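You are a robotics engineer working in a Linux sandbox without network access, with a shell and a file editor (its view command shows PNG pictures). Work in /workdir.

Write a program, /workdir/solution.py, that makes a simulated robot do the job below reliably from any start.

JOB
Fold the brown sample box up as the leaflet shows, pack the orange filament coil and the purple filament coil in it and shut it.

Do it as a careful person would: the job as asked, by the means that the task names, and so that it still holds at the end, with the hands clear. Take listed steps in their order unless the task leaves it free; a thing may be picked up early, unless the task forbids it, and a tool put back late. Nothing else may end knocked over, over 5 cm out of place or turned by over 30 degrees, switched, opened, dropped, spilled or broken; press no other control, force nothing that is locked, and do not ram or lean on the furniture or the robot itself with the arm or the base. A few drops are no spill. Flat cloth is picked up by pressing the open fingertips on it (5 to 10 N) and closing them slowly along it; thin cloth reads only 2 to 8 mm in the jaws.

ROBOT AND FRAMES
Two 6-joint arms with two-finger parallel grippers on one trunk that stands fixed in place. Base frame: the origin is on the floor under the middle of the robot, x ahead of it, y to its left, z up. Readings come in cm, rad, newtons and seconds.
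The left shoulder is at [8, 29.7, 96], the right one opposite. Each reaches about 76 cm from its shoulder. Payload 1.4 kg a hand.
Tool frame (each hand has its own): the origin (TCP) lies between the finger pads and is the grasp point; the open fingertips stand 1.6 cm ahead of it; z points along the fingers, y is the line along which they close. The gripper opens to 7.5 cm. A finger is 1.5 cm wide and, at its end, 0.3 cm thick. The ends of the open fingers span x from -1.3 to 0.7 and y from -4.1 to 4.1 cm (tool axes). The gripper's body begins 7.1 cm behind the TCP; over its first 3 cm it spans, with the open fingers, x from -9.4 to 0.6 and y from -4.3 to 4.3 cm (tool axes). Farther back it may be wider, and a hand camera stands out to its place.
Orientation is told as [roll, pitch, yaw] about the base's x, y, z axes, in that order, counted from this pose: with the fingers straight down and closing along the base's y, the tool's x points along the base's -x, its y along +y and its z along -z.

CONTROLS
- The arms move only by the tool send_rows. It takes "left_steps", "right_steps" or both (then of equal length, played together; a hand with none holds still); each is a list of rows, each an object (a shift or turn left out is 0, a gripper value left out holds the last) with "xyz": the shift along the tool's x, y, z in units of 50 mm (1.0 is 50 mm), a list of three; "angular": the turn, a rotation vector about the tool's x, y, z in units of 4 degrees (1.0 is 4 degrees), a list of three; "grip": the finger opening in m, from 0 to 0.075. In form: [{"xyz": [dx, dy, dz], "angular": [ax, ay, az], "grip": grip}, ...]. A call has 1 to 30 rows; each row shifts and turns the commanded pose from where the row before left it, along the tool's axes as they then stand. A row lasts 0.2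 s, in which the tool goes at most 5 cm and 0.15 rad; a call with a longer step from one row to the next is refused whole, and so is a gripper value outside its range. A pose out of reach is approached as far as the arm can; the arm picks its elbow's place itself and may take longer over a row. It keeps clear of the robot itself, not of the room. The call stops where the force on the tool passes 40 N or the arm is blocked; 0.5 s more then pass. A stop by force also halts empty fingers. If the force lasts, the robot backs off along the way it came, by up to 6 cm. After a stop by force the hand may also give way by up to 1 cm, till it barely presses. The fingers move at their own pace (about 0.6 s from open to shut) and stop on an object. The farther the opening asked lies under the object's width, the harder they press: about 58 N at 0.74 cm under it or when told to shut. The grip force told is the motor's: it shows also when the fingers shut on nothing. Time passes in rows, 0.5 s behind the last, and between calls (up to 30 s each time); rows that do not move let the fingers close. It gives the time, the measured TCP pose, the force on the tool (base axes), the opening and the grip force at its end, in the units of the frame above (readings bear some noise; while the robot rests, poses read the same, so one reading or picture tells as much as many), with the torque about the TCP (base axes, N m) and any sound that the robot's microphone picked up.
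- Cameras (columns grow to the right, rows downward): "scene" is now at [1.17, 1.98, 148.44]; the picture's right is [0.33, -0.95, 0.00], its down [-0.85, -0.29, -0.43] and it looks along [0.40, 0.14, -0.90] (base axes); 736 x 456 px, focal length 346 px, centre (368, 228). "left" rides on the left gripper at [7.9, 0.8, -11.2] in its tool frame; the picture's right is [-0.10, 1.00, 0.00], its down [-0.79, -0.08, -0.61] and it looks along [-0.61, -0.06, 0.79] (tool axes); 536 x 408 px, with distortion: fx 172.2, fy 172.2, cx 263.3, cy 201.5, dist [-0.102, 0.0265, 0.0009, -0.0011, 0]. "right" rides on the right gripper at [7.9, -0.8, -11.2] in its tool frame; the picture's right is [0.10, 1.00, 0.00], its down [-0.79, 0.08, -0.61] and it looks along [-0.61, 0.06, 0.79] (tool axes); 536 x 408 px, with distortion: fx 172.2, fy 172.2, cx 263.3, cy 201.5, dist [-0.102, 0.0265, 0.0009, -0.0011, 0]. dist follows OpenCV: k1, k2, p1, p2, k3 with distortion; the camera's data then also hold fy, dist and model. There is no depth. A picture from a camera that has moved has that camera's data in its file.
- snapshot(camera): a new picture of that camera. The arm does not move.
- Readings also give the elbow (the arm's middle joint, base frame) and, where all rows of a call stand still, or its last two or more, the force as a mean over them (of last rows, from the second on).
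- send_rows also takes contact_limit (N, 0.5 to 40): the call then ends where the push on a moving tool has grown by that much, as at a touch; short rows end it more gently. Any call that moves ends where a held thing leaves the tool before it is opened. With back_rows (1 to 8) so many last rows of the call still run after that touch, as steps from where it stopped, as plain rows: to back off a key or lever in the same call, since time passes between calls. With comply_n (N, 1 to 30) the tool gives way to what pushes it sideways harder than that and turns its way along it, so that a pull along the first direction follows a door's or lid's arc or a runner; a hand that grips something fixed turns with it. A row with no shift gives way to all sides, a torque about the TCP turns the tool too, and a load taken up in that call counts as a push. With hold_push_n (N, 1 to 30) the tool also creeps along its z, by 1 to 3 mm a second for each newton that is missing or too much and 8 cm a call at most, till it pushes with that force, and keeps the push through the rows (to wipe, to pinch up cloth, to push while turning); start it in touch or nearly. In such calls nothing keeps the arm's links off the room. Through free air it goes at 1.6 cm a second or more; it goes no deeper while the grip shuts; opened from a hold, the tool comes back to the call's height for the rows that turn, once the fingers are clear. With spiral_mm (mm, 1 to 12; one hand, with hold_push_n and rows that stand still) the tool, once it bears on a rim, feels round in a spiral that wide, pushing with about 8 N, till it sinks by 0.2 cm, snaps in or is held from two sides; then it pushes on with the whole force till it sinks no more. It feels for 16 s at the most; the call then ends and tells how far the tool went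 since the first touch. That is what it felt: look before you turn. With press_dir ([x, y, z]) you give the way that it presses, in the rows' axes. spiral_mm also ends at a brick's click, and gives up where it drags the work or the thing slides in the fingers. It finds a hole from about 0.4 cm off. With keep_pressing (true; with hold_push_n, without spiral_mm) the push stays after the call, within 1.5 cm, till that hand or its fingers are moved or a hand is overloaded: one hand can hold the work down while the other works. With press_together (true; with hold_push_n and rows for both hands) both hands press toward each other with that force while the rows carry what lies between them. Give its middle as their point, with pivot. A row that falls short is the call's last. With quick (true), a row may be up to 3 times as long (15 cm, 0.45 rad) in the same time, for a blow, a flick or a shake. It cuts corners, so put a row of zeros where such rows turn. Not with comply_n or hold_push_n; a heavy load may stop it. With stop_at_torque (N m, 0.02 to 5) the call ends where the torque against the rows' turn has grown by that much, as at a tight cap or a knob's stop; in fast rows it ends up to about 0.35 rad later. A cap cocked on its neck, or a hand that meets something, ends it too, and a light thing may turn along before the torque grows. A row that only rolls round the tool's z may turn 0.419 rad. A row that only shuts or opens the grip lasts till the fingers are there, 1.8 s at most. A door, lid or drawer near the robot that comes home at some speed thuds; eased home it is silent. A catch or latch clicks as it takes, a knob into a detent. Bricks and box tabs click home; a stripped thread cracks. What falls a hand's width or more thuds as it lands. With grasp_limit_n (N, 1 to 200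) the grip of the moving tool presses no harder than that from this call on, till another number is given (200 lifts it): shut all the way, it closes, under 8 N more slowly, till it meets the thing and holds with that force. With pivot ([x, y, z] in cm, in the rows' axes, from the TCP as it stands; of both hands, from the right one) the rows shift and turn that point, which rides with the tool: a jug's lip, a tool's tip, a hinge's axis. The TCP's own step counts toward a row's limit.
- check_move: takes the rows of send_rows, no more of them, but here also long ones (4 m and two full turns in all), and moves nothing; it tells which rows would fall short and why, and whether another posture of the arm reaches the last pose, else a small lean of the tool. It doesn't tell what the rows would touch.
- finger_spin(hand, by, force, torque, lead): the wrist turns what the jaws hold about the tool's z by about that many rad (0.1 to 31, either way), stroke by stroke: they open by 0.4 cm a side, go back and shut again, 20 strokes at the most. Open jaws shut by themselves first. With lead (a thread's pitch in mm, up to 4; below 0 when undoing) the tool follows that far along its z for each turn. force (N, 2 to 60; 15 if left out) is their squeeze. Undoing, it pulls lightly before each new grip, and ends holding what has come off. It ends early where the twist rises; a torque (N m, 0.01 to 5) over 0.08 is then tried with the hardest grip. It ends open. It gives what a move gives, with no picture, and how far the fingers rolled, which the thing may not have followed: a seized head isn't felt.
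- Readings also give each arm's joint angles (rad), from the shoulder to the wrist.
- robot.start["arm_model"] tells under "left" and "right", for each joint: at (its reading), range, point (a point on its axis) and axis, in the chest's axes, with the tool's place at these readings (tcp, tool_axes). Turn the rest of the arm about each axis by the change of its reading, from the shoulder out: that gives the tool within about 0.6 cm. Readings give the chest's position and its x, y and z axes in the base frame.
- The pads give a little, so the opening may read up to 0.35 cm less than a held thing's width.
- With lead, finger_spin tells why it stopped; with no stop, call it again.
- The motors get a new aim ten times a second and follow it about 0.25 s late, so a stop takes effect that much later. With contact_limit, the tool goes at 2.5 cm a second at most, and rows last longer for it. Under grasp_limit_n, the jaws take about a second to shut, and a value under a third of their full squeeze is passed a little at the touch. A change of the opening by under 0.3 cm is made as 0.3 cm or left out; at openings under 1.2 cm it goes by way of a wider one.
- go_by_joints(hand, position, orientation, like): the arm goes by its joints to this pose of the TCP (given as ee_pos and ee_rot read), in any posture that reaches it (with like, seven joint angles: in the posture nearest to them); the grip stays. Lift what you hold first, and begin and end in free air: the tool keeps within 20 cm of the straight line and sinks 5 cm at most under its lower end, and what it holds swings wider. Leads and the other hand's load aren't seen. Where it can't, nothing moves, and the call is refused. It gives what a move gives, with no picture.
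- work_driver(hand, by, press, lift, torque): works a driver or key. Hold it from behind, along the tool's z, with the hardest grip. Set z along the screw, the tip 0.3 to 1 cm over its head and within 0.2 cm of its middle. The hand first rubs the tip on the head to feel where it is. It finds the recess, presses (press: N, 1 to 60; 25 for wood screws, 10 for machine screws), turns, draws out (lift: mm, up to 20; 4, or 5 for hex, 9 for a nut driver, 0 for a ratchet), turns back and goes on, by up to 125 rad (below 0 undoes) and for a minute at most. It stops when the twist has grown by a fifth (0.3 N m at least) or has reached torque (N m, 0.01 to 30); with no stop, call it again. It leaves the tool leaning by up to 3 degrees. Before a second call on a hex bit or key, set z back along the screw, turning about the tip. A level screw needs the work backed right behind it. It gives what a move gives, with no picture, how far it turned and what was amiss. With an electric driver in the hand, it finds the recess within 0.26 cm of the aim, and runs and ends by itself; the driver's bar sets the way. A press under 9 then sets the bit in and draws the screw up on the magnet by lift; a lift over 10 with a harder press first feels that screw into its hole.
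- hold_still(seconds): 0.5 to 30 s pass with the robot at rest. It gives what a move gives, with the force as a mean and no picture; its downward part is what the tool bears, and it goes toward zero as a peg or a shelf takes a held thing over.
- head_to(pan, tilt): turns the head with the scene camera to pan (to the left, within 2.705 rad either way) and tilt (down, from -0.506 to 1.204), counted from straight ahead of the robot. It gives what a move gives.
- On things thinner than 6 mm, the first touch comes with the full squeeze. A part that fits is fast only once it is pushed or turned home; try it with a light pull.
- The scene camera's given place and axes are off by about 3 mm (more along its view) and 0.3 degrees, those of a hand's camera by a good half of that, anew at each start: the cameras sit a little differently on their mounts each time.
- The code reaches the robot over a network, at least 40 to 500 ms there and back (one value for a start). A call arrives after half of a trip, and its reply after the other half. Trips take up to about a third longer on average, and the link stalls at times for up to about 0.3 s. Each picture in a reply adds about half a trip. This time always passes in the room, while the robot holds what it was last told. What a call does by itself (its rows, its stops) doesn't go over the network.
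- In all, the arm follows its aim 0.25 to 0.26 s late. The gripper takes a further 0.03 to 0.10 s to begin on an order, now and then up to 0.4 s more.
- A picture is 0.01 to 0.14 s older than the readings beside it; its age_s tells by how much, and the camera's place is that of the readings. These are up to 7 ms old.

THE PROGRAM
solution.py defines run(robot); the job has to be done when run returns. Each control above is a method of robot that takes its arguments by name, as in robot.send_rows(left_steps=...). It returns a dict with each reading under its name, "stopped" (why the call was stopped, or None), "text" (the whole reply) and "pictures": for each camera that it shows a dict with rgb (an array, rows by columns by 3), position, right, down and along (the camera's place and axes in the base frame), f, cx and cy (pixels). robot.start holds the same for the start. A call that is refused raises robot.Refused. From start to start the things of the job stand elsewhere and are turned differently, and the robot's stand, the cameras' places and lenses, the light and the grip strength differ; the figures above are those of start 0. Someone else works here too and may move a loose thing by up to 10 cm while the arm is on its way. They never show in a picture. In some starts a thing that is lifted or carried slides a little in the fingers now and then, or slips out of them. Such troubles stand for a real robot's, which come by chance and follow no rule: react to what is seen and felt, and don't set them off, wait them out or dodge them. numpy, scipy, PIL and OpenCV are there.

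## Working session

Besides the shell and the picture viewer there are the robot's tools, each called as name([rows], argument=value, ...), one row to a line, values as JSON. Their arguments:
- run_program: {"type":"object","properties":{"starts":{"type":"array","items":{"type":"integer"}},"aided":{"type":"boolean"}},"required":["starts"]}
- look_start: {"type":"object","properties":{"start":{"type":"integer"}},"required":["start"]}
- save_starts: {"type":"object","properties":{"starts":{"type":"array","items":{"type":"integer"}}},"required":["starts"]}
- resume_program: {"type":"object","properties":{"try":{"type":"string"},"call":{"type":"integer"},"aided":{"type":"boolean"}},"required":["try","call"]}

Start 0 reads:
clock: 0.0
left_ee_pos: [35.86, 25.53, 94.9]
left_ee_rot: [0.002, -0.004, -0.009]
left_contact_force: [-0.8, 0.5, 0.1]
left_wrist_torque: [0.03, 0.0, 0.01]
left_finger_gap: 7.51
left_grip_force: 0.0
left_joint angles: [0.133, 0.284, 0.0, 1.623, 1.232, 1.574, 0.124]
left_elbow: [15.3, 28.79, 121.3]
right_ee_pos: [28.46, -42.37, 98.32]
right_ee_rot: [0.0, 0.017, -0.012]
right_contact_force: [0.2, -0.8, 0.6]
right_wrist_torque: [0.01, 0.04, 0.0]
right_finger_gap: 7.51
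right_grip_force: 0.0
right_joint angles: [-0.429, 0.105, 0.0, 1.705, 1.347, 1.578, -0.417]
right_elbow: [10.29, -32.01, 122.29]
chest position: [0.01, -0.0, 96.02]
chest axes: [[1.0, 0.0004, 0.0], [-0.0004, 1.0, 0.0], [0.0, 0.0, 1.0]]
head pan, tilt: [0.33, 1.129]
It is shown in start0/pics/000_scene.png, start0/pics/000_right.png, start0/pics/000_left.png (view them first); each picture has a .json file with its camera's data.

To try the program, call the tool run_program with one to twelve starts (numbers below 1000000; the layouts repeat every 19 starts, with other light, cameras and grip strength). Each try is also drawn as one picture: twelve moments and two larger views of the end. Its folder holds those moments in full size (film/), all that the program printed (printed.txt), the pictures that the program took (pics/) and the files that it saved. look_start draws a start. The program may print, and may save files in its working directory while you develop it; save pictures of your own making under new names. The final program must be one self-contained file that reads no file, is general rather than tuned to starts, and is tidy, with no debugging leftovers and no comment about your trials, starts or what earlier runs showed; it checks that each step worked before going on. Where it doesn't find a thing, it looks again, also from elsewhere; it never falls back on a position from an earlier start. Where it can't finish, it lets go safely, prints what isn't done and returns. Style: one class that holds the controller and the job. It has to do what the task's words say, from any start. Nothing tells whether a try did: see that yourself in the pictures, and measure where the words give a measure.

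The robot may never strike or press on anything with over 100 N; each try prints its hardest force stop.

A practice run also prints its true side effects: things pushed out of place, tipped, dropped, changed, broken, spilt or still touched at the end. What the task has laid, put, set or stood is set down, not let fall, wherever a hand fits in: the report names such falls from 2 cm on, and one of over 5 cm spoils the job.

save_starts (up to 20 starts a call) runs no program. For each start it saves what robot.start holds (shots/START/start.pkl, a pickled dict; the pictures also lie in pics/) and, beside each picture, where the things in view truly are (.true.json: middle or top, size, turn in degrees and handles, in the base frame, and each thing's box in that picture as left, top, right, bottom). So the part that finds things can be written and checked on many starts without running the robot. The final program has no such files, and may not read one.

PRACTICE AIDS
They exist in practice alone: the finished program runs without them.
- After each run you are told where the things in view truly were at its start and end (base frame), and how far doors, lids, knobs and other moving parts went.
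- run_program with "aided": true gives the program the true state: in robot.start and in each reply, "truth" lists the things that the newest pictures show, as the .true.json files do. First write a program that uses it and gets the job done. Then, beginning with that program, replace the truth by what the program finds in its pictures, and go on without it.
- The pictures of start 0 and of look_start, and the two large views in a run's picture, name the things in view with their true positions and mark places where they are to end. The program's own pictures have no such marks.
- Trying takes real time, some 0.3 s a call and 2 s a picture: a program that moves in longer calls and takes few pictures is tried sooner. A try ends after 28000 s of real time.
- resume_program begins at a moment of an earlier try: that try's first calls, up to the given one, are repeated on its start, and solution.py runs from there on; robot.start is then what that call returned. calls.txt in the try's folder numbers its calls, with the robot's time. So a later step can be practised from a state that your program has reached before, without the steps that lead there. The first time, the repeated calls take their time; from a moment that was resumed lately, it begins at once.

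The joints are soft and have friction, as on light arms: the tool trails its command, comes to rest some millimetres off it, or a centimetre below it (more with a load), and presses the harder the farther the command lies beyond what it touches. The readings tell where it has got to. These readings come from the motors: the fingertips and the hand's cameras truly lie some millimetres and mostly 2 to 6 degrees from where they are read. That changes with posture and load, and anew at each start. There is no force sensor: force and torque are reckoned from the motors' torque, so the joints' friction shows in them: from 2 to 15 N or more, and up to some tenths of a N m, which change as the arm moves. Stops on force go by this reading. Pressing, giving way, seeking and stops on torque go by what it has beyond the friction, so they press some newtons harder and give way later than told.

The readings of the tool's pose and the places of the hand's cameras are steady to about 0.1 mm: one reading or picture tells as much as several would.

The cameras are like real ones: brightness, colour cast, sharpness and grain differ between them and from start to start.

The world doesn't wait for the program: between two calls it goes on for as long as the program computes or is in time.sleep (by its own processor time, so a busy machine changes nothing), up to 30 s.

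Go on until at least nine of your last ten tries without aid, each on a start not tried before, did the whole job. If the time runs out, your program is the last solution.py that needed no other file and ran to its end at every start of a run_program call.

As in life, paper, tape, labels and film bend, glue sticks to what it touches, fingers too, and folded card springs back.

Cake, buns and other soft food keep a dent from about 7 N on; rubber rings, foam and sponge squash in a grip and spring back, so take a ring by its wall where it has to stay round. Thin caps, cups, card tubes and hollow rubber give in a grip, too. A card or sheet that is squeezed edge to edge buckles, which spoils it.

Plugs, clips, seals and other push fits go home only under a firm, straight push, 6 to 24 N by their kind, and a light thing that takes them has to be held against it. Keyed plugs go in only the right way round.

```bash
cd /workdir; ls -laR . | head -50; nproc; free -g; python3 -c "import numpy, scipy, cv2, PIL; print(numpy.__version__, scipy.__version__, cv2.__version__, PIL.__version__)"
```

```text
.:
total 16
drwxr-xr-x  4 agent agent 4096 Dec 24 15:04 .
drwxr-xr-x 22 root  root  4096 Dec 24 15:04 ..
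drwxr-xr-x  2 agent agent 4096 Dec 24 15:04 pics
drwxr-xr-x  3 agent agent 4096 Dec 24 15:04 start0

./pics:
total 8
drwxr-xr-x 2 agent agent 4096 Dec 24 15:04 .
drwxr-xr-x 4 agent agent 4096 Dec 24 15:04 ..

./start0:
total 12
drwxr-xr-x 3 agent agent 4096 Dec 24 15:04 .
drwxr-xr-x 4 agent agent 4096 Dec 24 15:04 ..
drwxr-xr-x 2 agent agent 4096 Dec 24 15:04 pics

./start0/pics:
total 1192
drwxr-xr-x 2 agent agent   4096 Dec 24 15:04 .
drwxr-xr-x 3 agent agent   4096 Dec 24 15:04 ..
-rw-r--r-- 1 agent agent    275 Jan  1  1970 000_left.json
-rw-r--r-- 1 agent agent 354342 Jan  1  1970 000_left.png
-rw-r--r-- 1 agent agent    275 Jan  1  1970 000_right.json
-rw-r--r-- 1 agent agent 299893 Jan  1  1970 000_right.png
-rw-r--r-- 1 agent agent    193 Jan  1  1970 000_scene.json
-rw-r--r-- 1 agent agent 539476 Jan  1  1970 000_scene.png
2
               total        used        free      shared  buff/cache   available
Mem:               3           0           3           0           0           3
Swap:              0           0           0
2.3.5 1.16.1 4.12.0 12.3.0
```

View /workdir/start0/pics/000_scene.png

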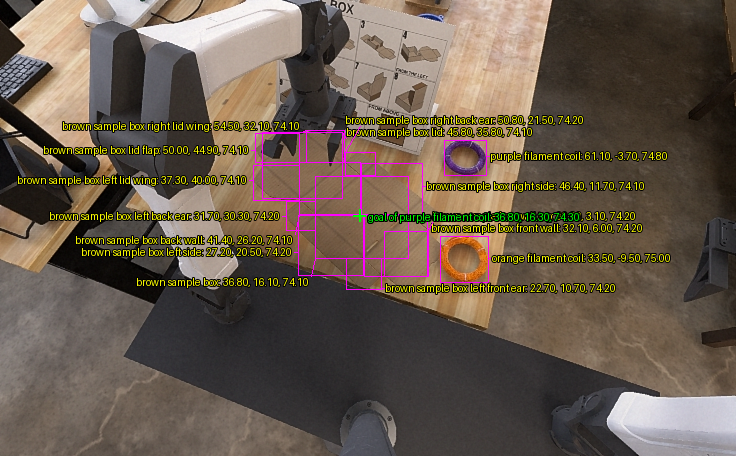

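View /workdir/start0/pics/000_left.png

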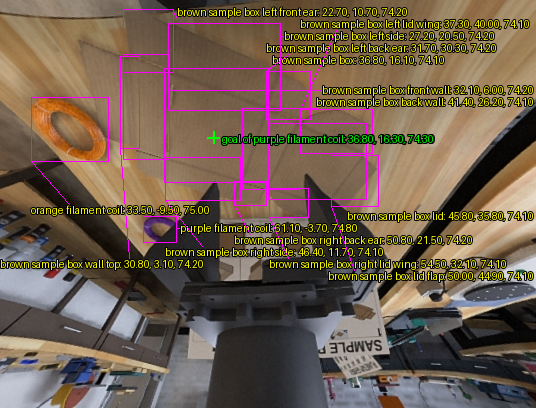

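View /workdir/start0/pics/000_right.png

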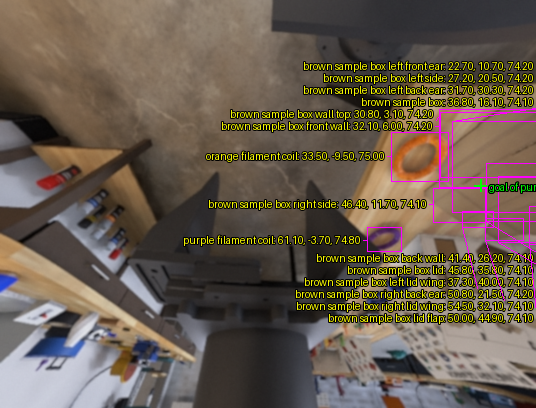

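save_starts(starts=[0,1,2,3,4,5,6,7,8,9,10,11,12,13,14,15,16,17,18])

```text
shots/0: start.pkl, pics/000_scene.true.json, pics/000_right.true.json, pics/000_left.true.json
shots/1: start.pkl, pics/000_scene.true.json, pics/000_right.true.json, pics/000_left.true.json
shots/2: start.pkl, pics/000_scene.true.json, pics/000_right.true.json, pics/000_left.true.json
shots/3: start.pkl, pics/000_scene.true.json, pics/000_right.true.json, pics/000_left.true.json
shots/4: start.pkl, pics/000_scene.true.json, pics/000_right.true.json, pics/000_left.true.json
shots/5: start.pkl, pics/000_scene.true.json, pics/000_right.true.json, pics/000_left.true.json
shots/6: start.pkl, pics/000_scene.true.json, pics/000_right.true.json, pics/000_left.true.json
shots/7: start.pkl, pics/000_scene.true.json, pics/000_right.true.json, pics/000_left.true.json
shots/8: start.pkl, pics/000_scene.true.json, pics/000_right.true.json, pics/000_left.true.json
shots/9: start.pkl, pics/000_scene.true.json, pics/000_right.true.json, pics/000_left.true.json
shots/10: start.pkl, pics/000_scene.true.json, pics/000_right.true.json, pics/000_left.true.json
shots/11: start.pkl, pics/000_scene.true.json, pics/000_right.true.json, pics/000_left.true.json
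shots/12: start.pkl, pics/000_scene.true.json, pics/000_right.true.json, pics/000_left.true.json
shots/13: start.pkl, pics/000_scene.true.json, pics/000_right.true.json, pics/000_left.true.json
shots/14: start.pkl, pics/000_scene.true.json, pics/000_right.true.json, pics/000_left.true.json
shots/15: start.pkl, pics/000_scene.true.json, pics/000_right.true.json, pics/000_left.true.json
shots/16: start.pkl, pics/000_scene.true.json, pics/000_right.true.json, pics/000_left.true.json
shots/17: start.pkl, pics/000_scene.true.json, pics/000_right.true.json, pics/000_left.true.json
shots/18: start.pkl, pics/000_scene.true.json, pics/000_right.true.json, pics/000_left.true.json
```

```bash
cd /workdir; cat start0/pics/*.json; ls -R shots | head -40
```

```text
{"position": [27.91, 26.34, 106.06], "right": [0.1048, 0.9945, 0.0029], "down": [0.7853, -0.0846, 0.6133], "along": [0.6101, -0.0621, -0.7899], "f": 172.2, "cx": 263.3, "cy": 201.5, "fy": 172.2, "dist": [-0.102, 0.0265, 0.0009, -0.0011, 0], "model": "radial", "age_s": 0.034}{"position": [20.79, -43.02, 109.63], "right": [-0.0869, 0.9962, 0.0013], "down": [0.7992, 0.0689, 0.5971], "along": [0.5947, 0.0529, -0.8022], "f": 172.2, "cx": 263.3, "cy": 201.5, "fy": 172.2, "dist": [-0.102, 0.0265, 0.0009, -0.0011, 0], "model": "radial", "age_s": 0.035}{"position": [1.17, 1.98, 148.44], "right": [0.3251, -0.9457, 0.0], "down": [-0.855, -0.2939, -0.4273], "along": [0.4041, 0.1389, -0.9041], "f": 345.5, "cx": 368.0, "cy": 228.0, "age_s": 0.043}shots:
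0
1
10
11
12
13
14
15
16
17
18
2
3
4
5
6
7
8
9

shots/0:
pics
start.pkl

shots/0/pics:
000_left.json
000_left.png
000_left.true.json
000_right.json
000_right.png
000_right.true.json
000_scene.json
000_scene.png
000_scene.true.json

shots/1:
pics
start.pkl
```

```bash
cd /workdir; cat shots/0/pics/000_scene.true.json; echo; python3 -c "
import pickle
d=pickle.load(open('shots/0/start.pkl','rb'))
for k,v in d.items():
    if k=='pictures':
        for c,p in v.items(): print(c,{a:(b if a!='rgb' else b.shape) for a,b in p.items()})
    else: print(k,':',v)
"
```

```text
{"time_s": 0.0, "things": [{"name": "brown sample box", "centre": [36.8, 16.1, 74.1], "size": [15.3, 16.3, 0.3], "yaw": -25.0, "tilt": 0, "foot_top_z": [74.0, 74.3], "box": [315, 176, 408, 258]}, {"name": "orange filament coil", "centre": [33.5, -9.5, 75.0], "size": [10.8, 10.8, 1.7], "yaw": 175.0, "tilt": 2, "foot_top_z": [74.0, 76.0], "box": [440, 236, 488, 282]}, {"name": "brown sample box inside", "top": [36.8, 16.3, 74.3], "size": [12.6, 12.6], "yaw": -25.0}, {"name": "purple filament coil", "centre": [61.1, -3.7, 74.8], "size": [10.8, 10.8, 1.7], "yaw": 91.0, "tilt": 0, "foot_top_z": [74.0, 75.7], "box": [444, 140, 486, 175]}, {"name": "brown sample box back wall", "centre": [41.4, 26.2, 74.1], "moves": "turns", "axis": [0.91, -0.42, 0.0], "pivot": [40.2, 23.5, 74.1], "now": 0.0, "shut_open": [90.0, 0.0], "box": [299, 162, 360, 214]}, {"name": "brown sample box left back ear", "centre": [31.7, 30.3, 74.2], "handles": [[33.6, 31.9, 74.2]], "moves": "turns", "axis": [0.91, -0.42, 0.0], "pivot": [30.4, 27.6, 74.1], "now": 0.0, "shut_open": [90.0, 0.0], "box": [286, 201, 315, 230]}, {"name": "brown sample box left side", "centre": [27.2, 20.5, 74.2], "moves": "turns", "axis": [0.42, 0.91, 0.0], "pivot":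 [29.8, 19.3, 74.1], "now": -0.0, "shut_open": [90.0, 0.0], "box": [298, 215, 363, 275]}, {"name": "brown sample box lid", "centre": [45.8, 35.8, 74.1], "moves": "turns", "axis": [0.91, -0.42, 0.0], "pivot": [42.6, 28.8, 74.1], "now": 0.0, "shut_open": [90.0, 0.0], "box": [262, 132, 342, 198]}, {"name": "brown sample box left lid wing", "centre": [37.3, 40.0, 74.1], "handles": [[36.2, 42.1, 74.1]], "moves": "turns", "axis": [0.42, 0.91, 0.0], "pivot": [39.2, 38.8, 74.1], "now": 0.0, "shut_open": [90.0, 0.0], "box": [253, 165, 299, 200]}, {"name": "brown sample box right back ear", "centre": [50.8, 21.5, 74.2], "handles": [[51.4, 23.7, 74.2]], "moves": "turns", "axis": [0.91, -0.42, 0.0], "pivot": [49.7, 18.8, 74.1], "now": 0.0, "shut_open": [90.0, 0.0], "box": [345, 152, 375, 175]}, {"name": "brown sample box right side", "centre": [46.4, 11.7, 74.1], "moves": "turns", "axis": [-0.42, -0.91, 0.0], "pivot": [43.7, 12.9, 74.1], "now": 0.0, "shut_open": [90.0, 0.0], "box": [361, 163, 422, 214]}, {"name": "brown sample box right lid wing", "centre": [54.5, 32.1, 74.1], "handles": [[56.9, 32.6, 74.1]], "moves": "turns", "axis": [-0.42, -0.91, 0.0], "pivot": [52.3, 32.8, 74.1], "now": 0.0, "shut_open": [90.0, 0.0], "box": [306, 130, 344, 162]}, {"name": "brown sample box left front ear", "centre": [22.7, 10.7, 74.2], "handles": [[22.8, 8.2, 74.2]], "moves": "turns", "axis": [-0.91, 0.42, 0.0], "pivot": [23.8, 13.4, 74.2], "now": 0.0, "shut_open": [90.0, 0.0], "box": [346, 258, 381, 289]}, {"name": "brown sample box front wall", "centre": [32.1, 6.0, 74.2], "moves": "turns", "axis": [-0.91, 0.42, 0.0], "pivot": [33.4, 8.7, 74.2], "now": -0.0, "shut_open": [90.0, 0.0], "box": [364, 215, 427, 276]}, {"name": "brown sample box wall top", "centre": [30.8, 3.1, 74.2], "moves": "turns",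 "axis": [-0.91, 0.42, 0.0], "pivot": [30.9, 3.4, 74.2], "now": -0.0, "shut_open": [90.0, 0.0], "box": [384, 231, 428, 276]}, {"name": "brown sample box lid flap", "centre": [50.0, 44.9, 74.1], "handles": [[50.7, 46.5, 74.1]], "moves": "turns", "axis": [0.91, -0.42, 0.0], "pivot": [49.0, 42.7, 74.1], "now": -0.0, "shut_open": [90.0, 0.0], "box": [255, 133, 299, 162]}]}
stopped : None
text : clock: 0.0
left_ee_pos: [35.86, 25.53, 94.9]
left_ee_rot: [0.002, -0.004, -0.009]
left_contact_force: [-0.8, 0.5, 0.1]
left_wrist_torque: [0.03, 0.0, 0.01]
left_finger_gap: 7.51
left_grip_force: 0.0
left_joint angles: [0.133, 0.284, 0.0, 1.623, 1.232, 1.574, 0.124]
left_elbow: [15.3, 28.79, 121.3]
right_ee_pos: [28.46, -42.37, 98.32]
right_ee_rot: [0.0, 0.017, -0.012]
right_contact_force: [0.2, -0.8, 0.6]
right_wrist_torque: [0.01, 0.04, 0.0]
right_finger_gap: 7.51
right_grip_force: 0.0
right_joint angles: [-0.429, 0.105, 0.0, 1.705, 1.347, 1.578, -0.417]
right_elbow: [10.29, -32.01, 122.29]
chest position: [0.01, -0.0, 96.02]
chest axes: [[1.0, 0.0004, 0.0], [-0.0004, 1.0, 0.0], [0.0, 0.0, 1.0]]
head pan, tilt: [0.33, 1.129]
clock : 0.0
left_ee_pos : [35.86, 25.53, 94.9]
left_ee_rot : [0.002, -0.004, -0.009]
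left_contact_force : [-0.8, 0.5, 0.1]
left_wrist_torque : [0.03, 0.0, 0.01]
left_finger_gap : 7.51
left_grip_force : 0.0
left_joint angles : [0.133, 0.284, 0.0, 1.623, 1.232, 1.574, 0.124]
left_elbow : [15.3, 28.79, 121.3]
right_ee_pos : [28.46, -42.37, 98.32]
right_ee_rot : [0.0, 0.017, -0.012]
right_contact_force : [0.2, -0.8, 0.6]
right_wrist_torque : [0.01, 0.04, 0.0]
right_finger_gap : 7.51
right_grip_force : 0.0
right_joint angles : [-0.429, 0.105, 0.0, 1.705, 1.347, 1.578, -0.417]
right_elbow : [10.29, -32.01, 122.29]
chest position : [0.01, -0.0, 96.02]
chest axes : [[1.0, 0.0004, 0.0], [-0.0004, 1.0, 0.0], [0.0, 0.0, 1.0]]
head pan, tilt : [0.33, 1.129]
scene {'position': array([  1.17,   1.98, 148.44]), 'right': array([ 0.3251, -0.9457,  0.    ]), 'down': array([-0.855 , -0.2939, -0.4273]), 'along': array([ 0.4041,  0.1389, -0.9041]), 'f': 345.5, 'cx': 368.0, 'cy': 228.0, 'age_s': 0.043, 'rgb': (456, 736, 3)}
right {'position': array([ 20.79, -43.02, 109.63]), 'right': array([-0.0869,  0.9962,  0.0013]), 'down': array([0.7992, 0.0689, 0.5971]), 'along': array([ 0.5947,  0.0529, -0.8022]), 'f': 172.2, 'cx': 263.3, 'cy': 201.5, 'fy': 172.2, 'dist': array([-0.102 ,  0.0265,  0.0009, -0.0011,  0.    ]), 'model': 'radial', 'age_s': 0.035, 'rgb': (408, 536, 3)}
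left {'position': array([ 27.91,  26.34, 106.06]), 'right': array([0.1048, 0.9945, 0.0029]), 'down': array([ 0.7853, -0.0846,  0.6133]), 'along': array([ 0.6101, -0.0621, -0.7899]), 'f': 172.2, 'cx': 263.3, 'cy': 201.5, 'fy': 172.2, 'dist': array([-0.102 ,  0.0265,  0.0009, -0.0011,  0.    ]), 'model': 'radial', 'age_s': 0.034, 'rgb': (408, 536, 3)}
arm_model : {'left': {'at': [0.13247, 0.28414, 0.0, 1.62228, 1.23238, 1.57341, 0.12409], 'range': [[-2.58309, 3.01942], [-1.53589, 2.05949], [0.0, 0.0], [0.03491, 3.05433], [-1.53589, 1.53589], [0.03491, 3.10669], [-2.05949, 2.05949]], 'point': [[6.0, 30.0, -4.09], [7.98, 29.73, 0.0], [7.98, 29.73, 0.0], [15.32, 28.76, 25.34], [40.21, 25.44, 22.94], [44.14, 24.92, 15.55], [40.24, 25.45, 12.01]], 'axis': [[0.0, 0.0, -1.0], [0.1321, 0.9912, 0.0], [0.0, 0.0, 0.0], [0.1321, 0.9912, 0.0], [0.1321, 0.9912, 0.0], [0.9912, -0.1321, 0.0028], [-0.0032, -0.0022, 1.0]], 'slides': [False, False, False, False, False, False, False], 'tcp': [35.88, 25.51, -1.11], 'tool_axes': [[-1.0, 0.0084, -0.0032], [0.0084, 1.0, 0.0023], [0.0032, 0.0022, -1.0]]}, 'right': {'at': [-0.42953, 0.1042, 0.0, 1.70571, 1.34739, 1.57865, -0.41766], 'range': [[-2.58309, 3.01942], [-1.53589, 2.05949], [0.0, 0.0], [0.03491, 3.05433], [-1.53589, 1.53589], [0.03491, 3.10669], [-2.05949, 2.05949]], 'point': [[6.0, -30.0, -4.09], [7.82, -30.83, 0.0], [7.82, -30.83, 0.0], [10.31, -31.97, 26.26], [33.25, -42.48, 26.28], [36.73, -44.08, 18.82], [33.08, -42.43, 15.35]], 'axis': [[0.0, 0.0, 1.0], [0.4165, 0.9092, 0.0], [0.0, 0.0, 0.0], [0.4165, 0.9092, 0.0], [0.4165, 0.9092, 0.0], [-0.909, 0.4164, 0.0158], [-0.0176, -0.0006, -0.9998]], 'slides': [False, False, False, False, False, False, False], 'tcp': [28.45, -42.39, 2.33], 'tool_axes': [[-0.9998, 0.0118, 0.0176], [0.0118, 0.9999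, -0.0008], [-0.0176, -0.0006, -0.9998]]}}
```

```bash
cd /workdir; mkdir -p v; python3 -c "
import cv2,numpy as np
im=cv2.imread('shots/0/pics/000_scene.png'); cv2.imwrite('v/a.png',cv2.resize(im,None,fx=2,fy=2,interpolation=cv2.INTER_CUBIC))
ims=[cv2.imread(f'shots/{i}/pics/000_scene.png') for i in range(19)]
print([i.shape for i in ims])
for k in range(2):
  s=ims[1+9*k:10+9*k]
  cv2.imwrite(f'v/m{k}.png',np.vstack([np.hstack(s[3*r:3*r+3]) for r in range(3)]))
"
```

```text
[(456, 736, 3), (456, 736, 3), (456, 736, 3), (456, 736, 3), (456, 736, 3), (456, 736, 3), (456, 736, 3), (456, 736, 3), (456, 736, 3), (456, 736, 3), (456, 736, 3), (456, 736, 3), (456, 736, 3), (456, 736, 3), (456, 736, 3), (456, 736, 3), (456, 736, 3), (456, 736, 3), (456, 736, 3)]
```

View /workdir/v/a.png

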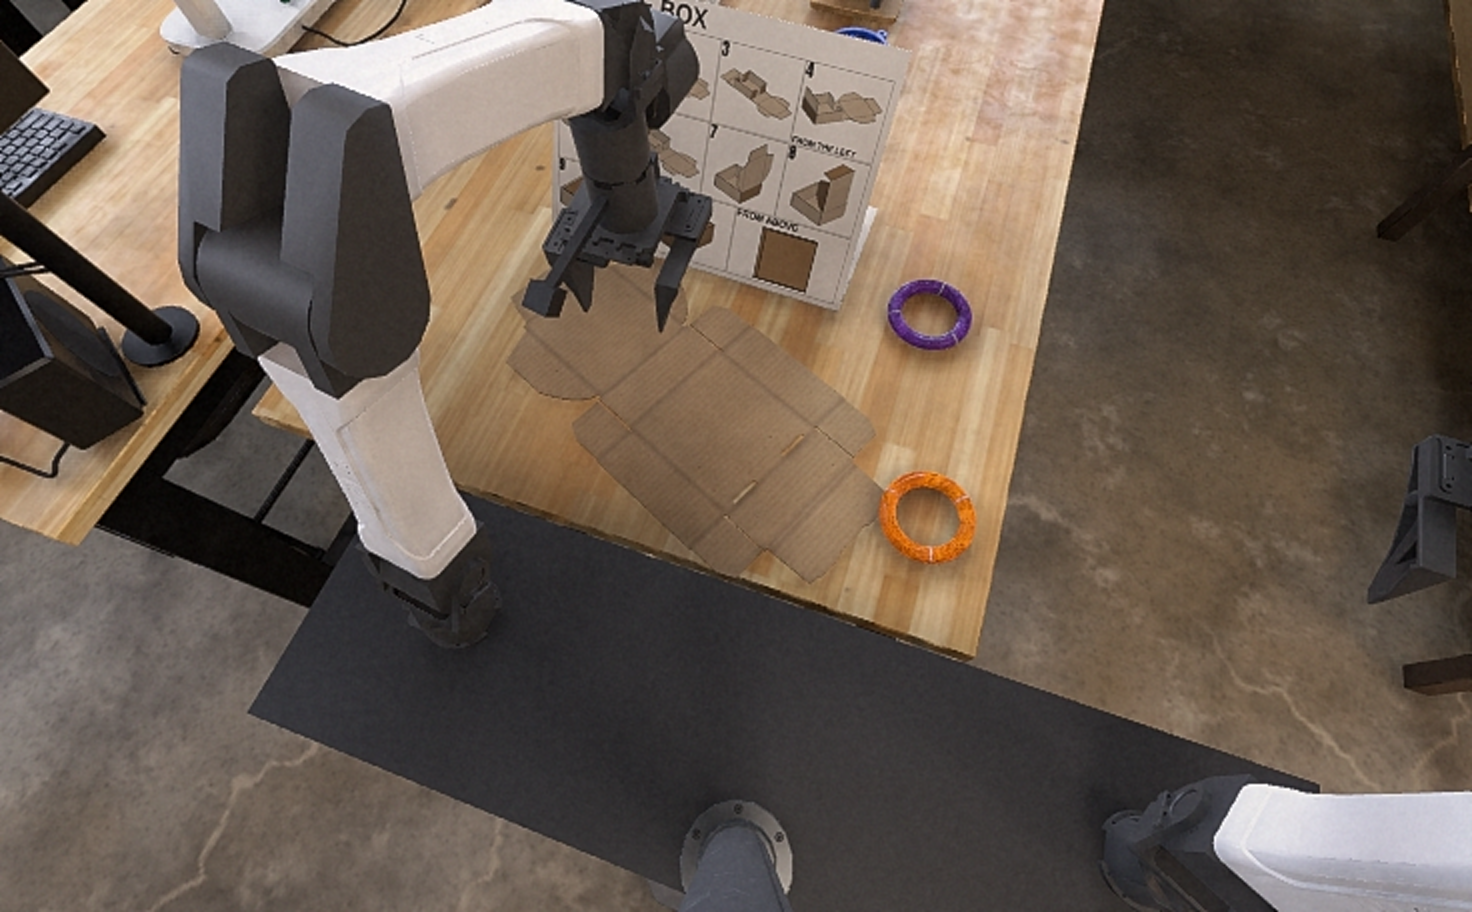

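View /workdir/v/m0.png

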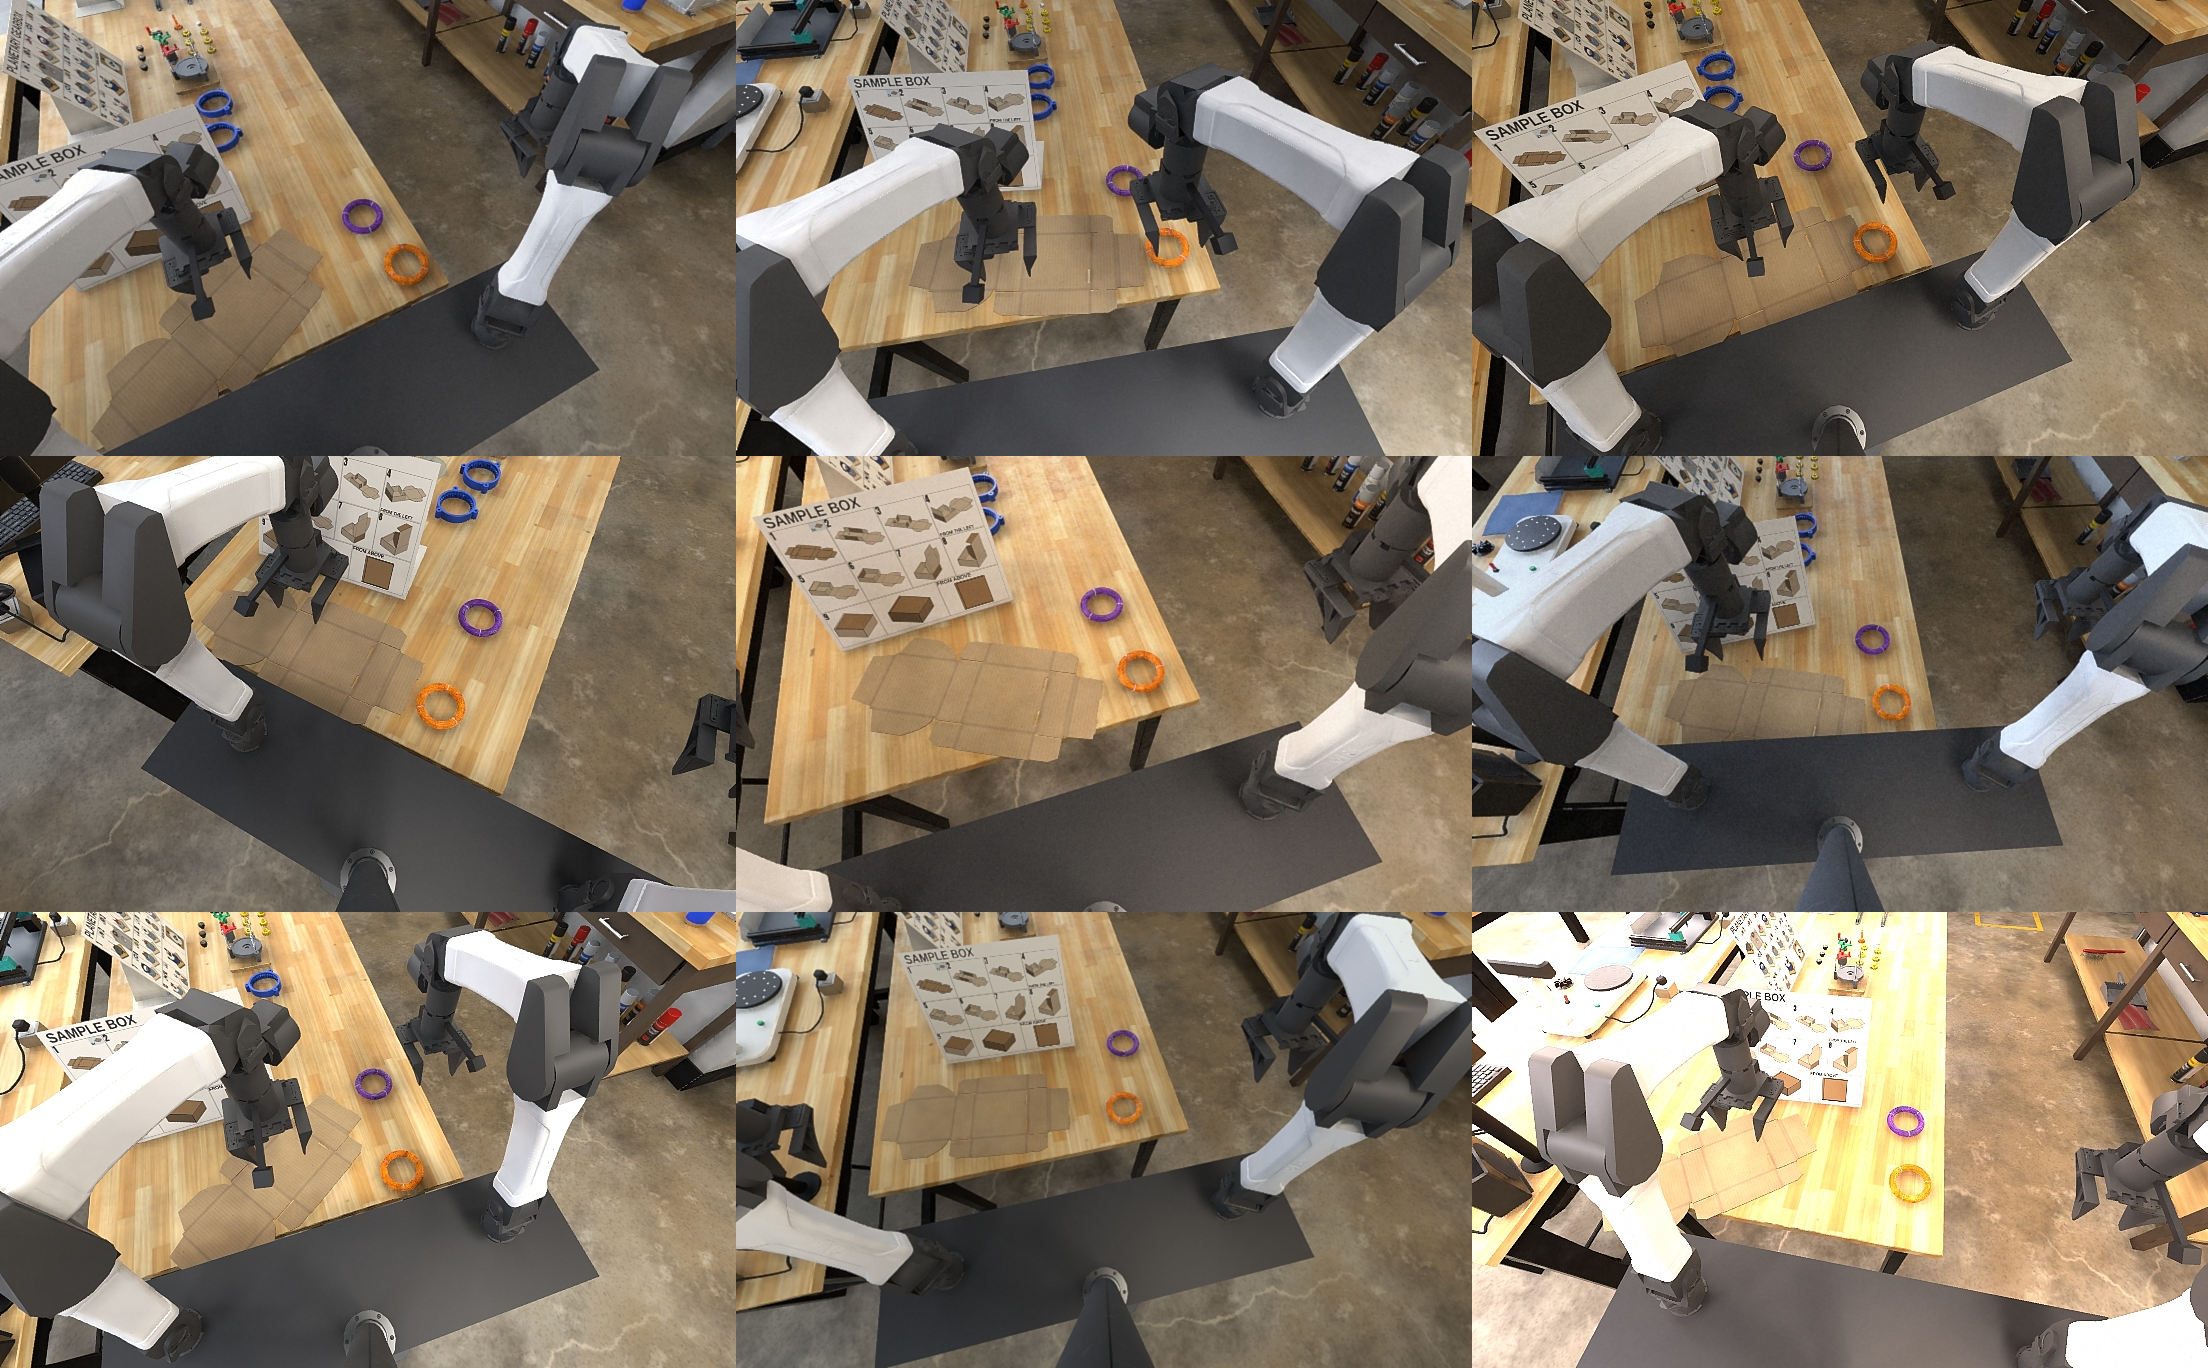

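View /workdir/v/m1.png

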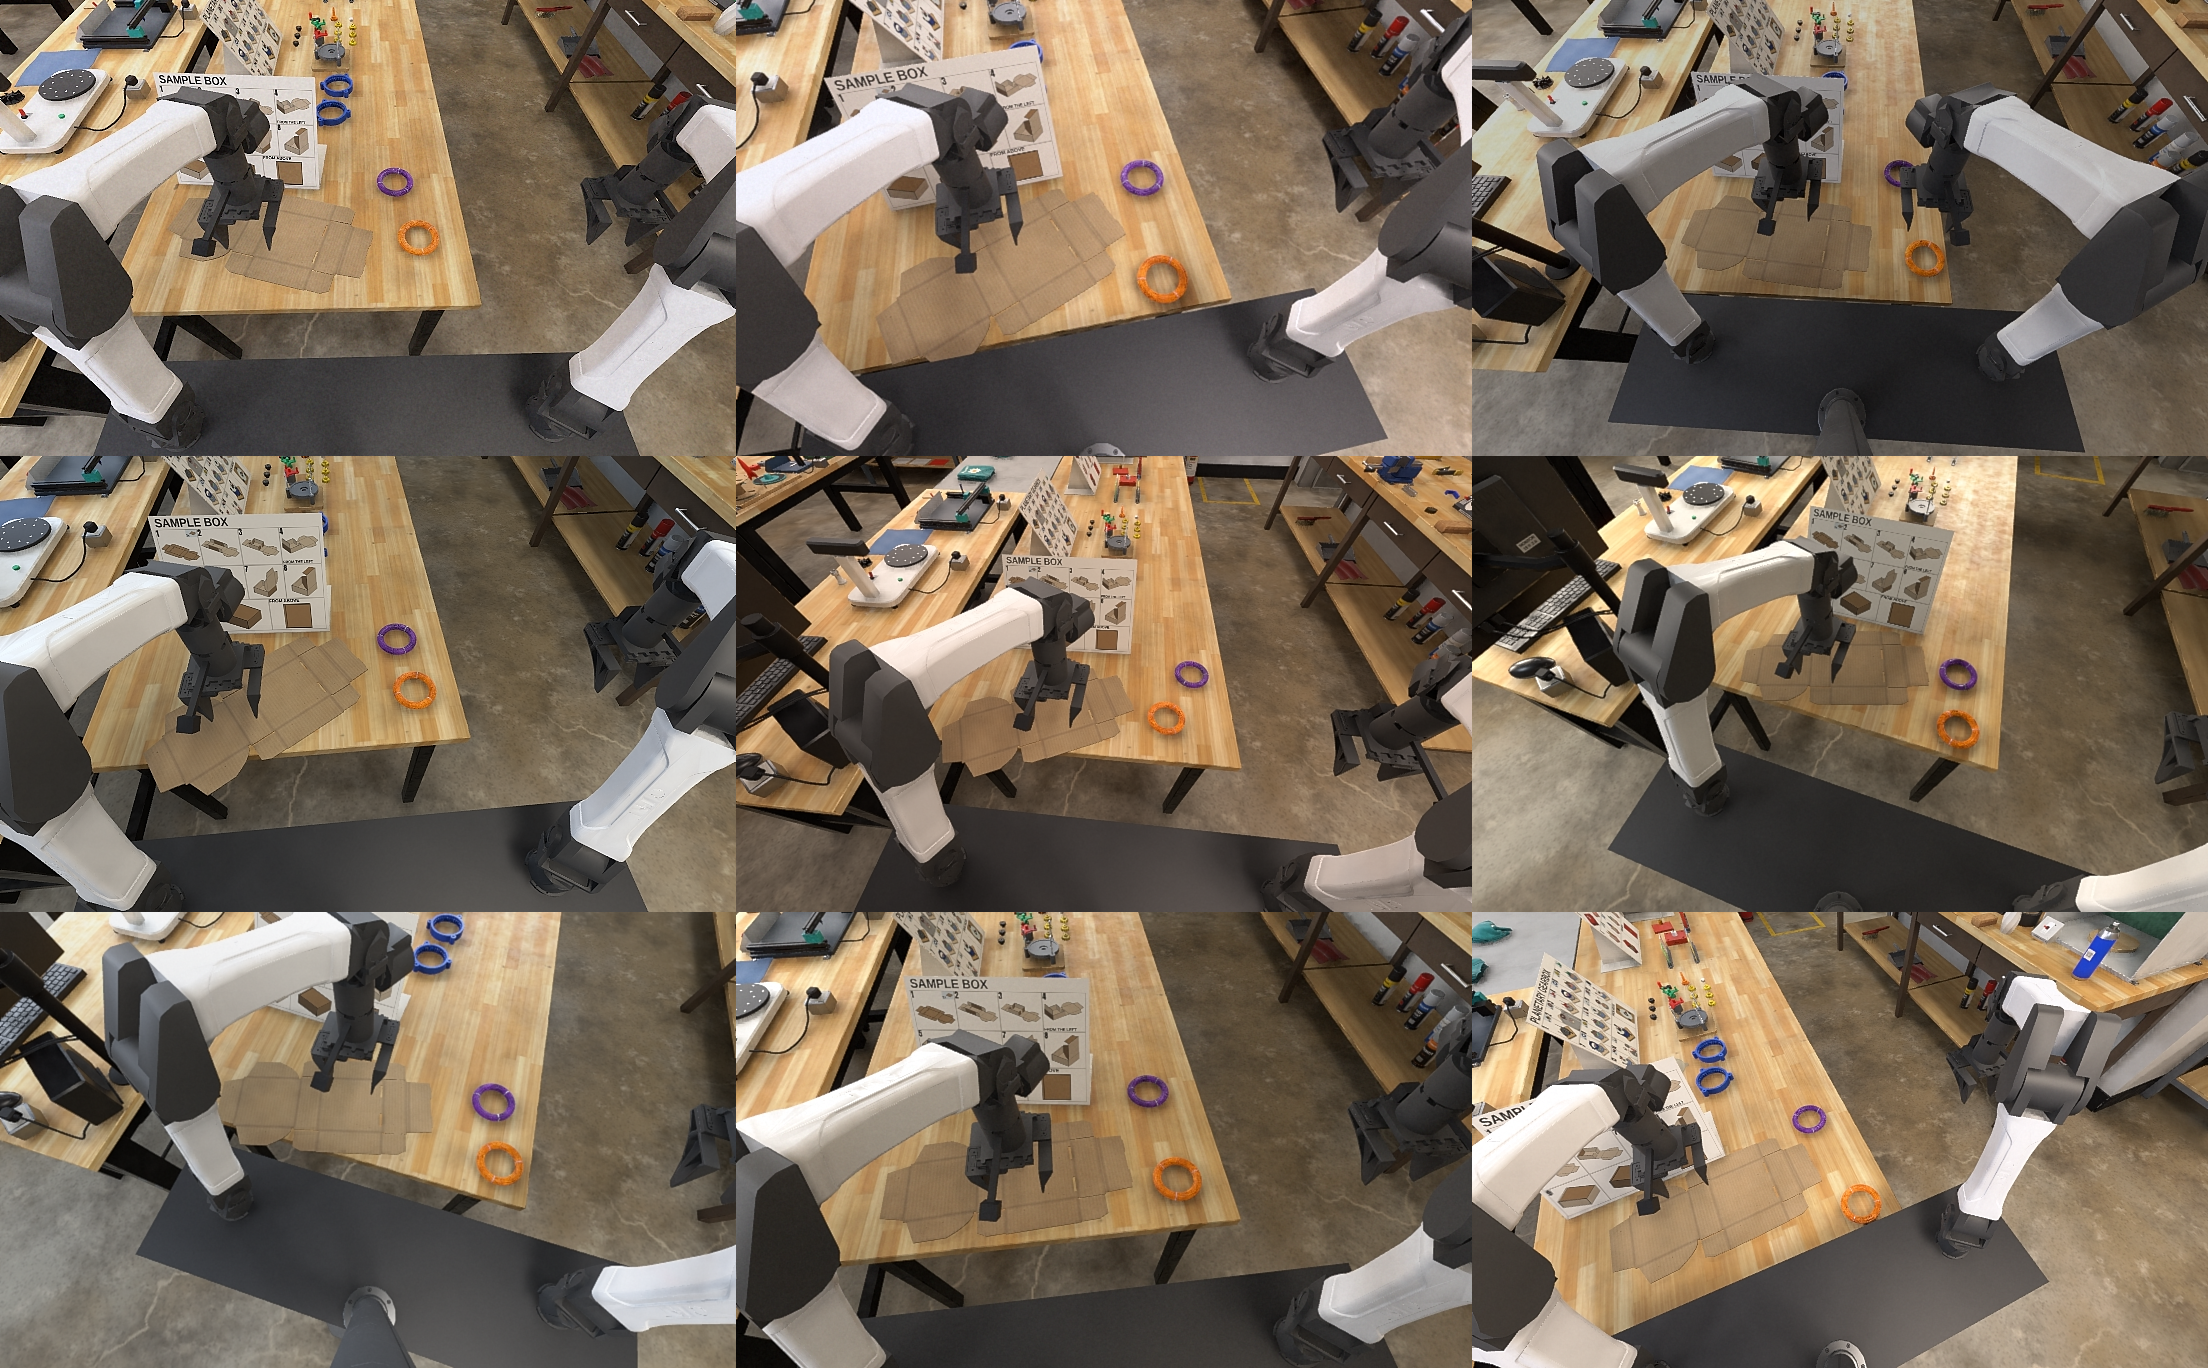

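```bash
cd /workdir; cat > tab.py <<'E'
import json,pickle,numpy as np
for i in range(19):
    T={}
    for c in ('left','right','scene'):
        for t in json.load(open(f'shots/{i}/pics/000_{c}.true.json'))['things']: T[t['name']]=t
    d=pickle.load(open(f'shots/{i}/start.pkl','rb'))
    b=T['brown sample box']
    print(i,b['centre'],b['size'],b['yaw'],b['foot_top_z'],'O',T['orange filament coil']['centre'],T['orange filament coil']['size'],'P',T['purple filament coil']['centre'],T['purple filament coil']['size'],'L',d['left_ee_pos'],'R',d['right_ee_pos'],d['pictures']['scene']['position'],d['pictures']['scene']['f'],d['head pan, tilt'])
    if i==0: print(list(T))
    other=[k for k in T if not k.startswith('brown') and 'filament' not in k]
    if other: print(other)
E
python3 tab.py
python3 -c "
import cv2,numpy as np
im=cv2.imread('shots/5/pics/000_scene.png')[0:210,0:300]; cv2.imwrite('v/a.png',cv2.resize(im,None,fx=5,fy=5,interpolation=cv2.INTER_CUBIC))"
```

```text
0 [36.8, 16.1, 74.1] [15.3, 16.3, 0.3] -25.0 [74.0, 74.3] O [33.5, -9.5, 75.0] [10.8, 10.8, 1.7] P [61.1, -3.7, 74.8] [10.8, 10.8, 1.7] L [35.86, 25.53, 94.9] R [28.46, -42.37, 98.32] [  1.17   1.98 148.44] 345.5 [0.33, 1.129]
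['brown sample box', 'orange filament coil', 'brown sample box inside', 'purple filament coil', 'brown sample box back wall', 'brown sample box left back ear', 'brown sample box left side', 'brown sample box lid', 'brown sample box left lid wing', 'brown sample box right back ear', 'brown sample box right side', 'brown sample box right lid wing', 'brown sample box left front ear', 'brown sample box front wall', 'brown sample box wall top', 'brown sample box lid flap']
1 [35.8, 12.9, 74.1] [15.3, 16.3, 0.3] 29.0 [74.0, 74.3] O [28.7, -25.7, 74.8] [10.8, 10.8, 1.7] P [45.7, -22.1, 74.8] [10.8, 10.8, 1.7] L [31.5, 10.44, 95.02] R [28.95, -56.02, 95.14] [  1.5   -2.92 149.05] 335.2 [-0.447, 1.031]
2 [43.1, 3.7, 74.1] [15.3, 16.3, 0.3] -8.0 [74.0, 74.3] O [42.2, -23.3, 74.8] [10.8, 10.8, 1.7] P [64.9, -17.3, 74.8] [10.8, 10.8, 1.7] L [31.15, 11.39, 94.96] R [28.61, -16.95, 100.15] [  2.31  -1.15 149.32] 348.3 [-0.166, 0.995]
3 [31.2, 1.0, 74.1] [15.3, 16.3, 0.3] 3.0 [74.0, 74.3] O [29.8, -21.8, 75.0] [10.8, 10.8, 1.7] P [60.8, -15.3, 74.8] [10.8, 10.8, 1.7] L [27.24, 2.39, 95.14] R [30.37, -25.1, 94.92] [  1.35  -2.11 148.61] 330.3 [-0.342, 1.1]
4 [32.1, 28.1, 74.2] [15.3, 16.3, 0.3] 2.0 [74.0, 74.3] O [31.8, 0.7, 74.8] [10.8, 10.8, 1.7] P [57.7, 0.9, 74.8] [10.8, 10.8, 1.7] L [28.3, 31.5, 95.34] R [30.52, -38.16, 95.07] [  0.62   2.72 148.24] 350.3 [0.48, 1.161]
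5 [43.0, 7.9, 74.1] [15.3, 16.3, 0.3] -25.0 [74.0, 74.3] O [40.3, -22.4, 74.8] [10.8, 10.8, 1.7] P [61.5, -19.5, 74.8] [10.8, 10.8, 1.7] L [35.49, 48.48, 95.03] R [23.55, -48.43, 102.36] [  1.57  -1.91 148.75] 371.5 [-0.3, 1.079]
['third computer']
6 [25.8, 12.2, 74.2] [15.3, 16.3, 0.3] -11.0 [74.0, 74.3] O [27.4, -16.3, 74.8] [10.8, 10.8, 1.7] P [48.5, -13.2, 74.8] [10.8, 10.8, 1.7] L [28.82, 16.93, 101.97] R [33.55, -50.92, 95.58] [  1.34  -0.34 148.29] 275.3 [-0.056, 1.152]
7 [38.2, 7.5, 74.1] [15.3, 16.3, 0.3] 36.0 [74.0, 74.3] O [26.4, -18.3, 74.8] [10.8, 10.8, 1.7] P [54.0, -19.8, 74.8] [10.8, 10.8, 1.7] L [26.45, 5.76, 100.41] R [37.91, -28.41, 94.98] [  1.42  -1.9  148.61] 311.7 [-0.305, 1.101]
8 [47.2, 20.3, 74.2] [15.3, 16.3, 0.3] -7.0 [74.0, 74.3] O [40.7, -16.0, 74.8] [10.8, 10.8, 1.7] P [64.6, -21.6, 74.8] [10.8, 10.8, 1.7] L [30.35, 54.95, 95.55] R [27.67, -44.11, 100.53] [  1.13  -1.26 148.22] 281.2 [-0.218, 1.164]
['third computer']
9 [40.8, 36.9, 74.2] [15.3, 16.3, 0.3] 37.0 [74.0, 74.3] O [41.7, -9.3, 74.8] [10.8, 10.8, 1.7] P [61.4, -6.6, 74.8] [10.8, 10.8, 1.7] L [34.89, 27.8, 97.6] R [30.07, -39.47, 95.14] [  2.33   1.34 149.38] 324.2 [0.19, 0.984]
10 [49.6, 18.7, 74.1] [15.3, 16.3, 0.3] -15.0 [74.0, 74.3] O [48.8, -14.6, 74.8] [10.8, 10.8, 1.7] P [68.4, -9.7, 74.8] [10.8, 10.8, 1.7] L [33.66, 20.68, 97.98] R [34.8, -48.82, 95.07] [ 2.5000e+00 -1.4000e-01  1.4944e+02] 330.8 [-0.019, 0.977]
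11 [38.1, 7.4, 74.1] [15.3, 16.3, 0.3] 23.0 [74.0, 74.3] O [26.9, -19.2, 74.8] [10.8, 10.8, 1.7] P [54.0, -21.3, 74.8] [10.8, 10.8, 1.7] L [31.34, 11.85, 94.96] R [24.86, -48.02, 100.62] [  1.75  -1.22 148.75] 361.1 [-0.19, 1.079]
12 [36.4, 14.1, 74.2] [15.3, 16.3, 0.3] -5.0 [74.0, 74.3] O [32.3, -21.4, 74.8] [10.8, 10.8, 1.7] P [61.8, -16.3, 74.8] [10.8, 10.8, 1.7] L [30.69, 12.69, 98.22] R [29.32, -15.52, 98.17] [  1.8    0.32 148.7 ] 281.2 [0.051, 1.086]
13 [51.3, 15.1, 74.1] [15.3, 16.3, 0.3] 33.0 [74.0, 74.3] O [48.6, -16.8, 74.8] [10.8, 10.8, 1.7] P [65.6, -14.6, 74.8] [10.8, 10.8, 1.7] L [34.05, 19.84, 94.98] R [33.8, -50.94, 95.16] [  2.45  -0.62 149.39] 350.3 [-0.087, 0.983]
14 [48.1, 17.4, 74.2] [15.3, 16.3, 0.3] 25.0 [74.0, 74.3] O [48.1, -13.4, 74.8] [10.8, 10.8, 1.7] P [65.2, -22.1, 74.8] [10.8, 10.8, 1.7] L [30.92, 12.69, 98.65] R [27.37, -45.04, 95.09] [  2.77   0.66 149.8 ] 294.5 [0.089, 0.927]
15 [54.2, 13.9, 74.1] [15.3, 16.3, 0.3] 19.0 [74.0, 74.3] O [42.6, -17.0, 74.8] [10.8, 10.8, 1.7] P [60.1, -14.9, 74.8] [10.8, 10.8, 1.7] L [34.84, 18.48, 94.98] R [33.43, -51.07, 95.07] [  1.92   2.19 149.18] 304.4 [0.325, 1.014]
16 [38.9, 18.0, 74.1] [15.3, 16.3, 0.3] 15.0 [74.0, 74.3] O [33.9, -20.4, 74.8] [10.8, 10.8, 1.7] P [50.0, -16.6, 74.8] [10.8, 10.8, 1.7] L [30.26, 13.98, 98.99] R [27.47, -44.42, 99.55] [  0.97   1.7  148.2 ] 327.9 [0.297, 1.168]
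17 [46.0, 9.5, 74.1] [15.3, 16.3, 0.3] 3.0 [74.0, 74.3] O [40.9, -21.3, 74.8] [10.8, 10.8, 1.7] P [67.4, -19.3, 74.8] [10.8, 10.8, 1.7] L [31.48, 10.64, 95.02] R [25.28, -47.14, 99.33] [  2.5   -0.78 149.48] 375.0 [-0.108, 0.972]
18 [40.6, 9.7, 74.1] [15.3, 16.3, 0.3] 4.0 [74.0, 74.3] O [24.6, -18.2, 74.8] [10.8, 10.8, 1.7] P [56.6, -15.0, 74.8] [10.8, 10.8, 1.7] L [35.46, 17.14, 95.01] R [32.16, -52.68, 95.19] [  1.79  -2.73 149.25] 286.7 [-0.403, 1.004]
```

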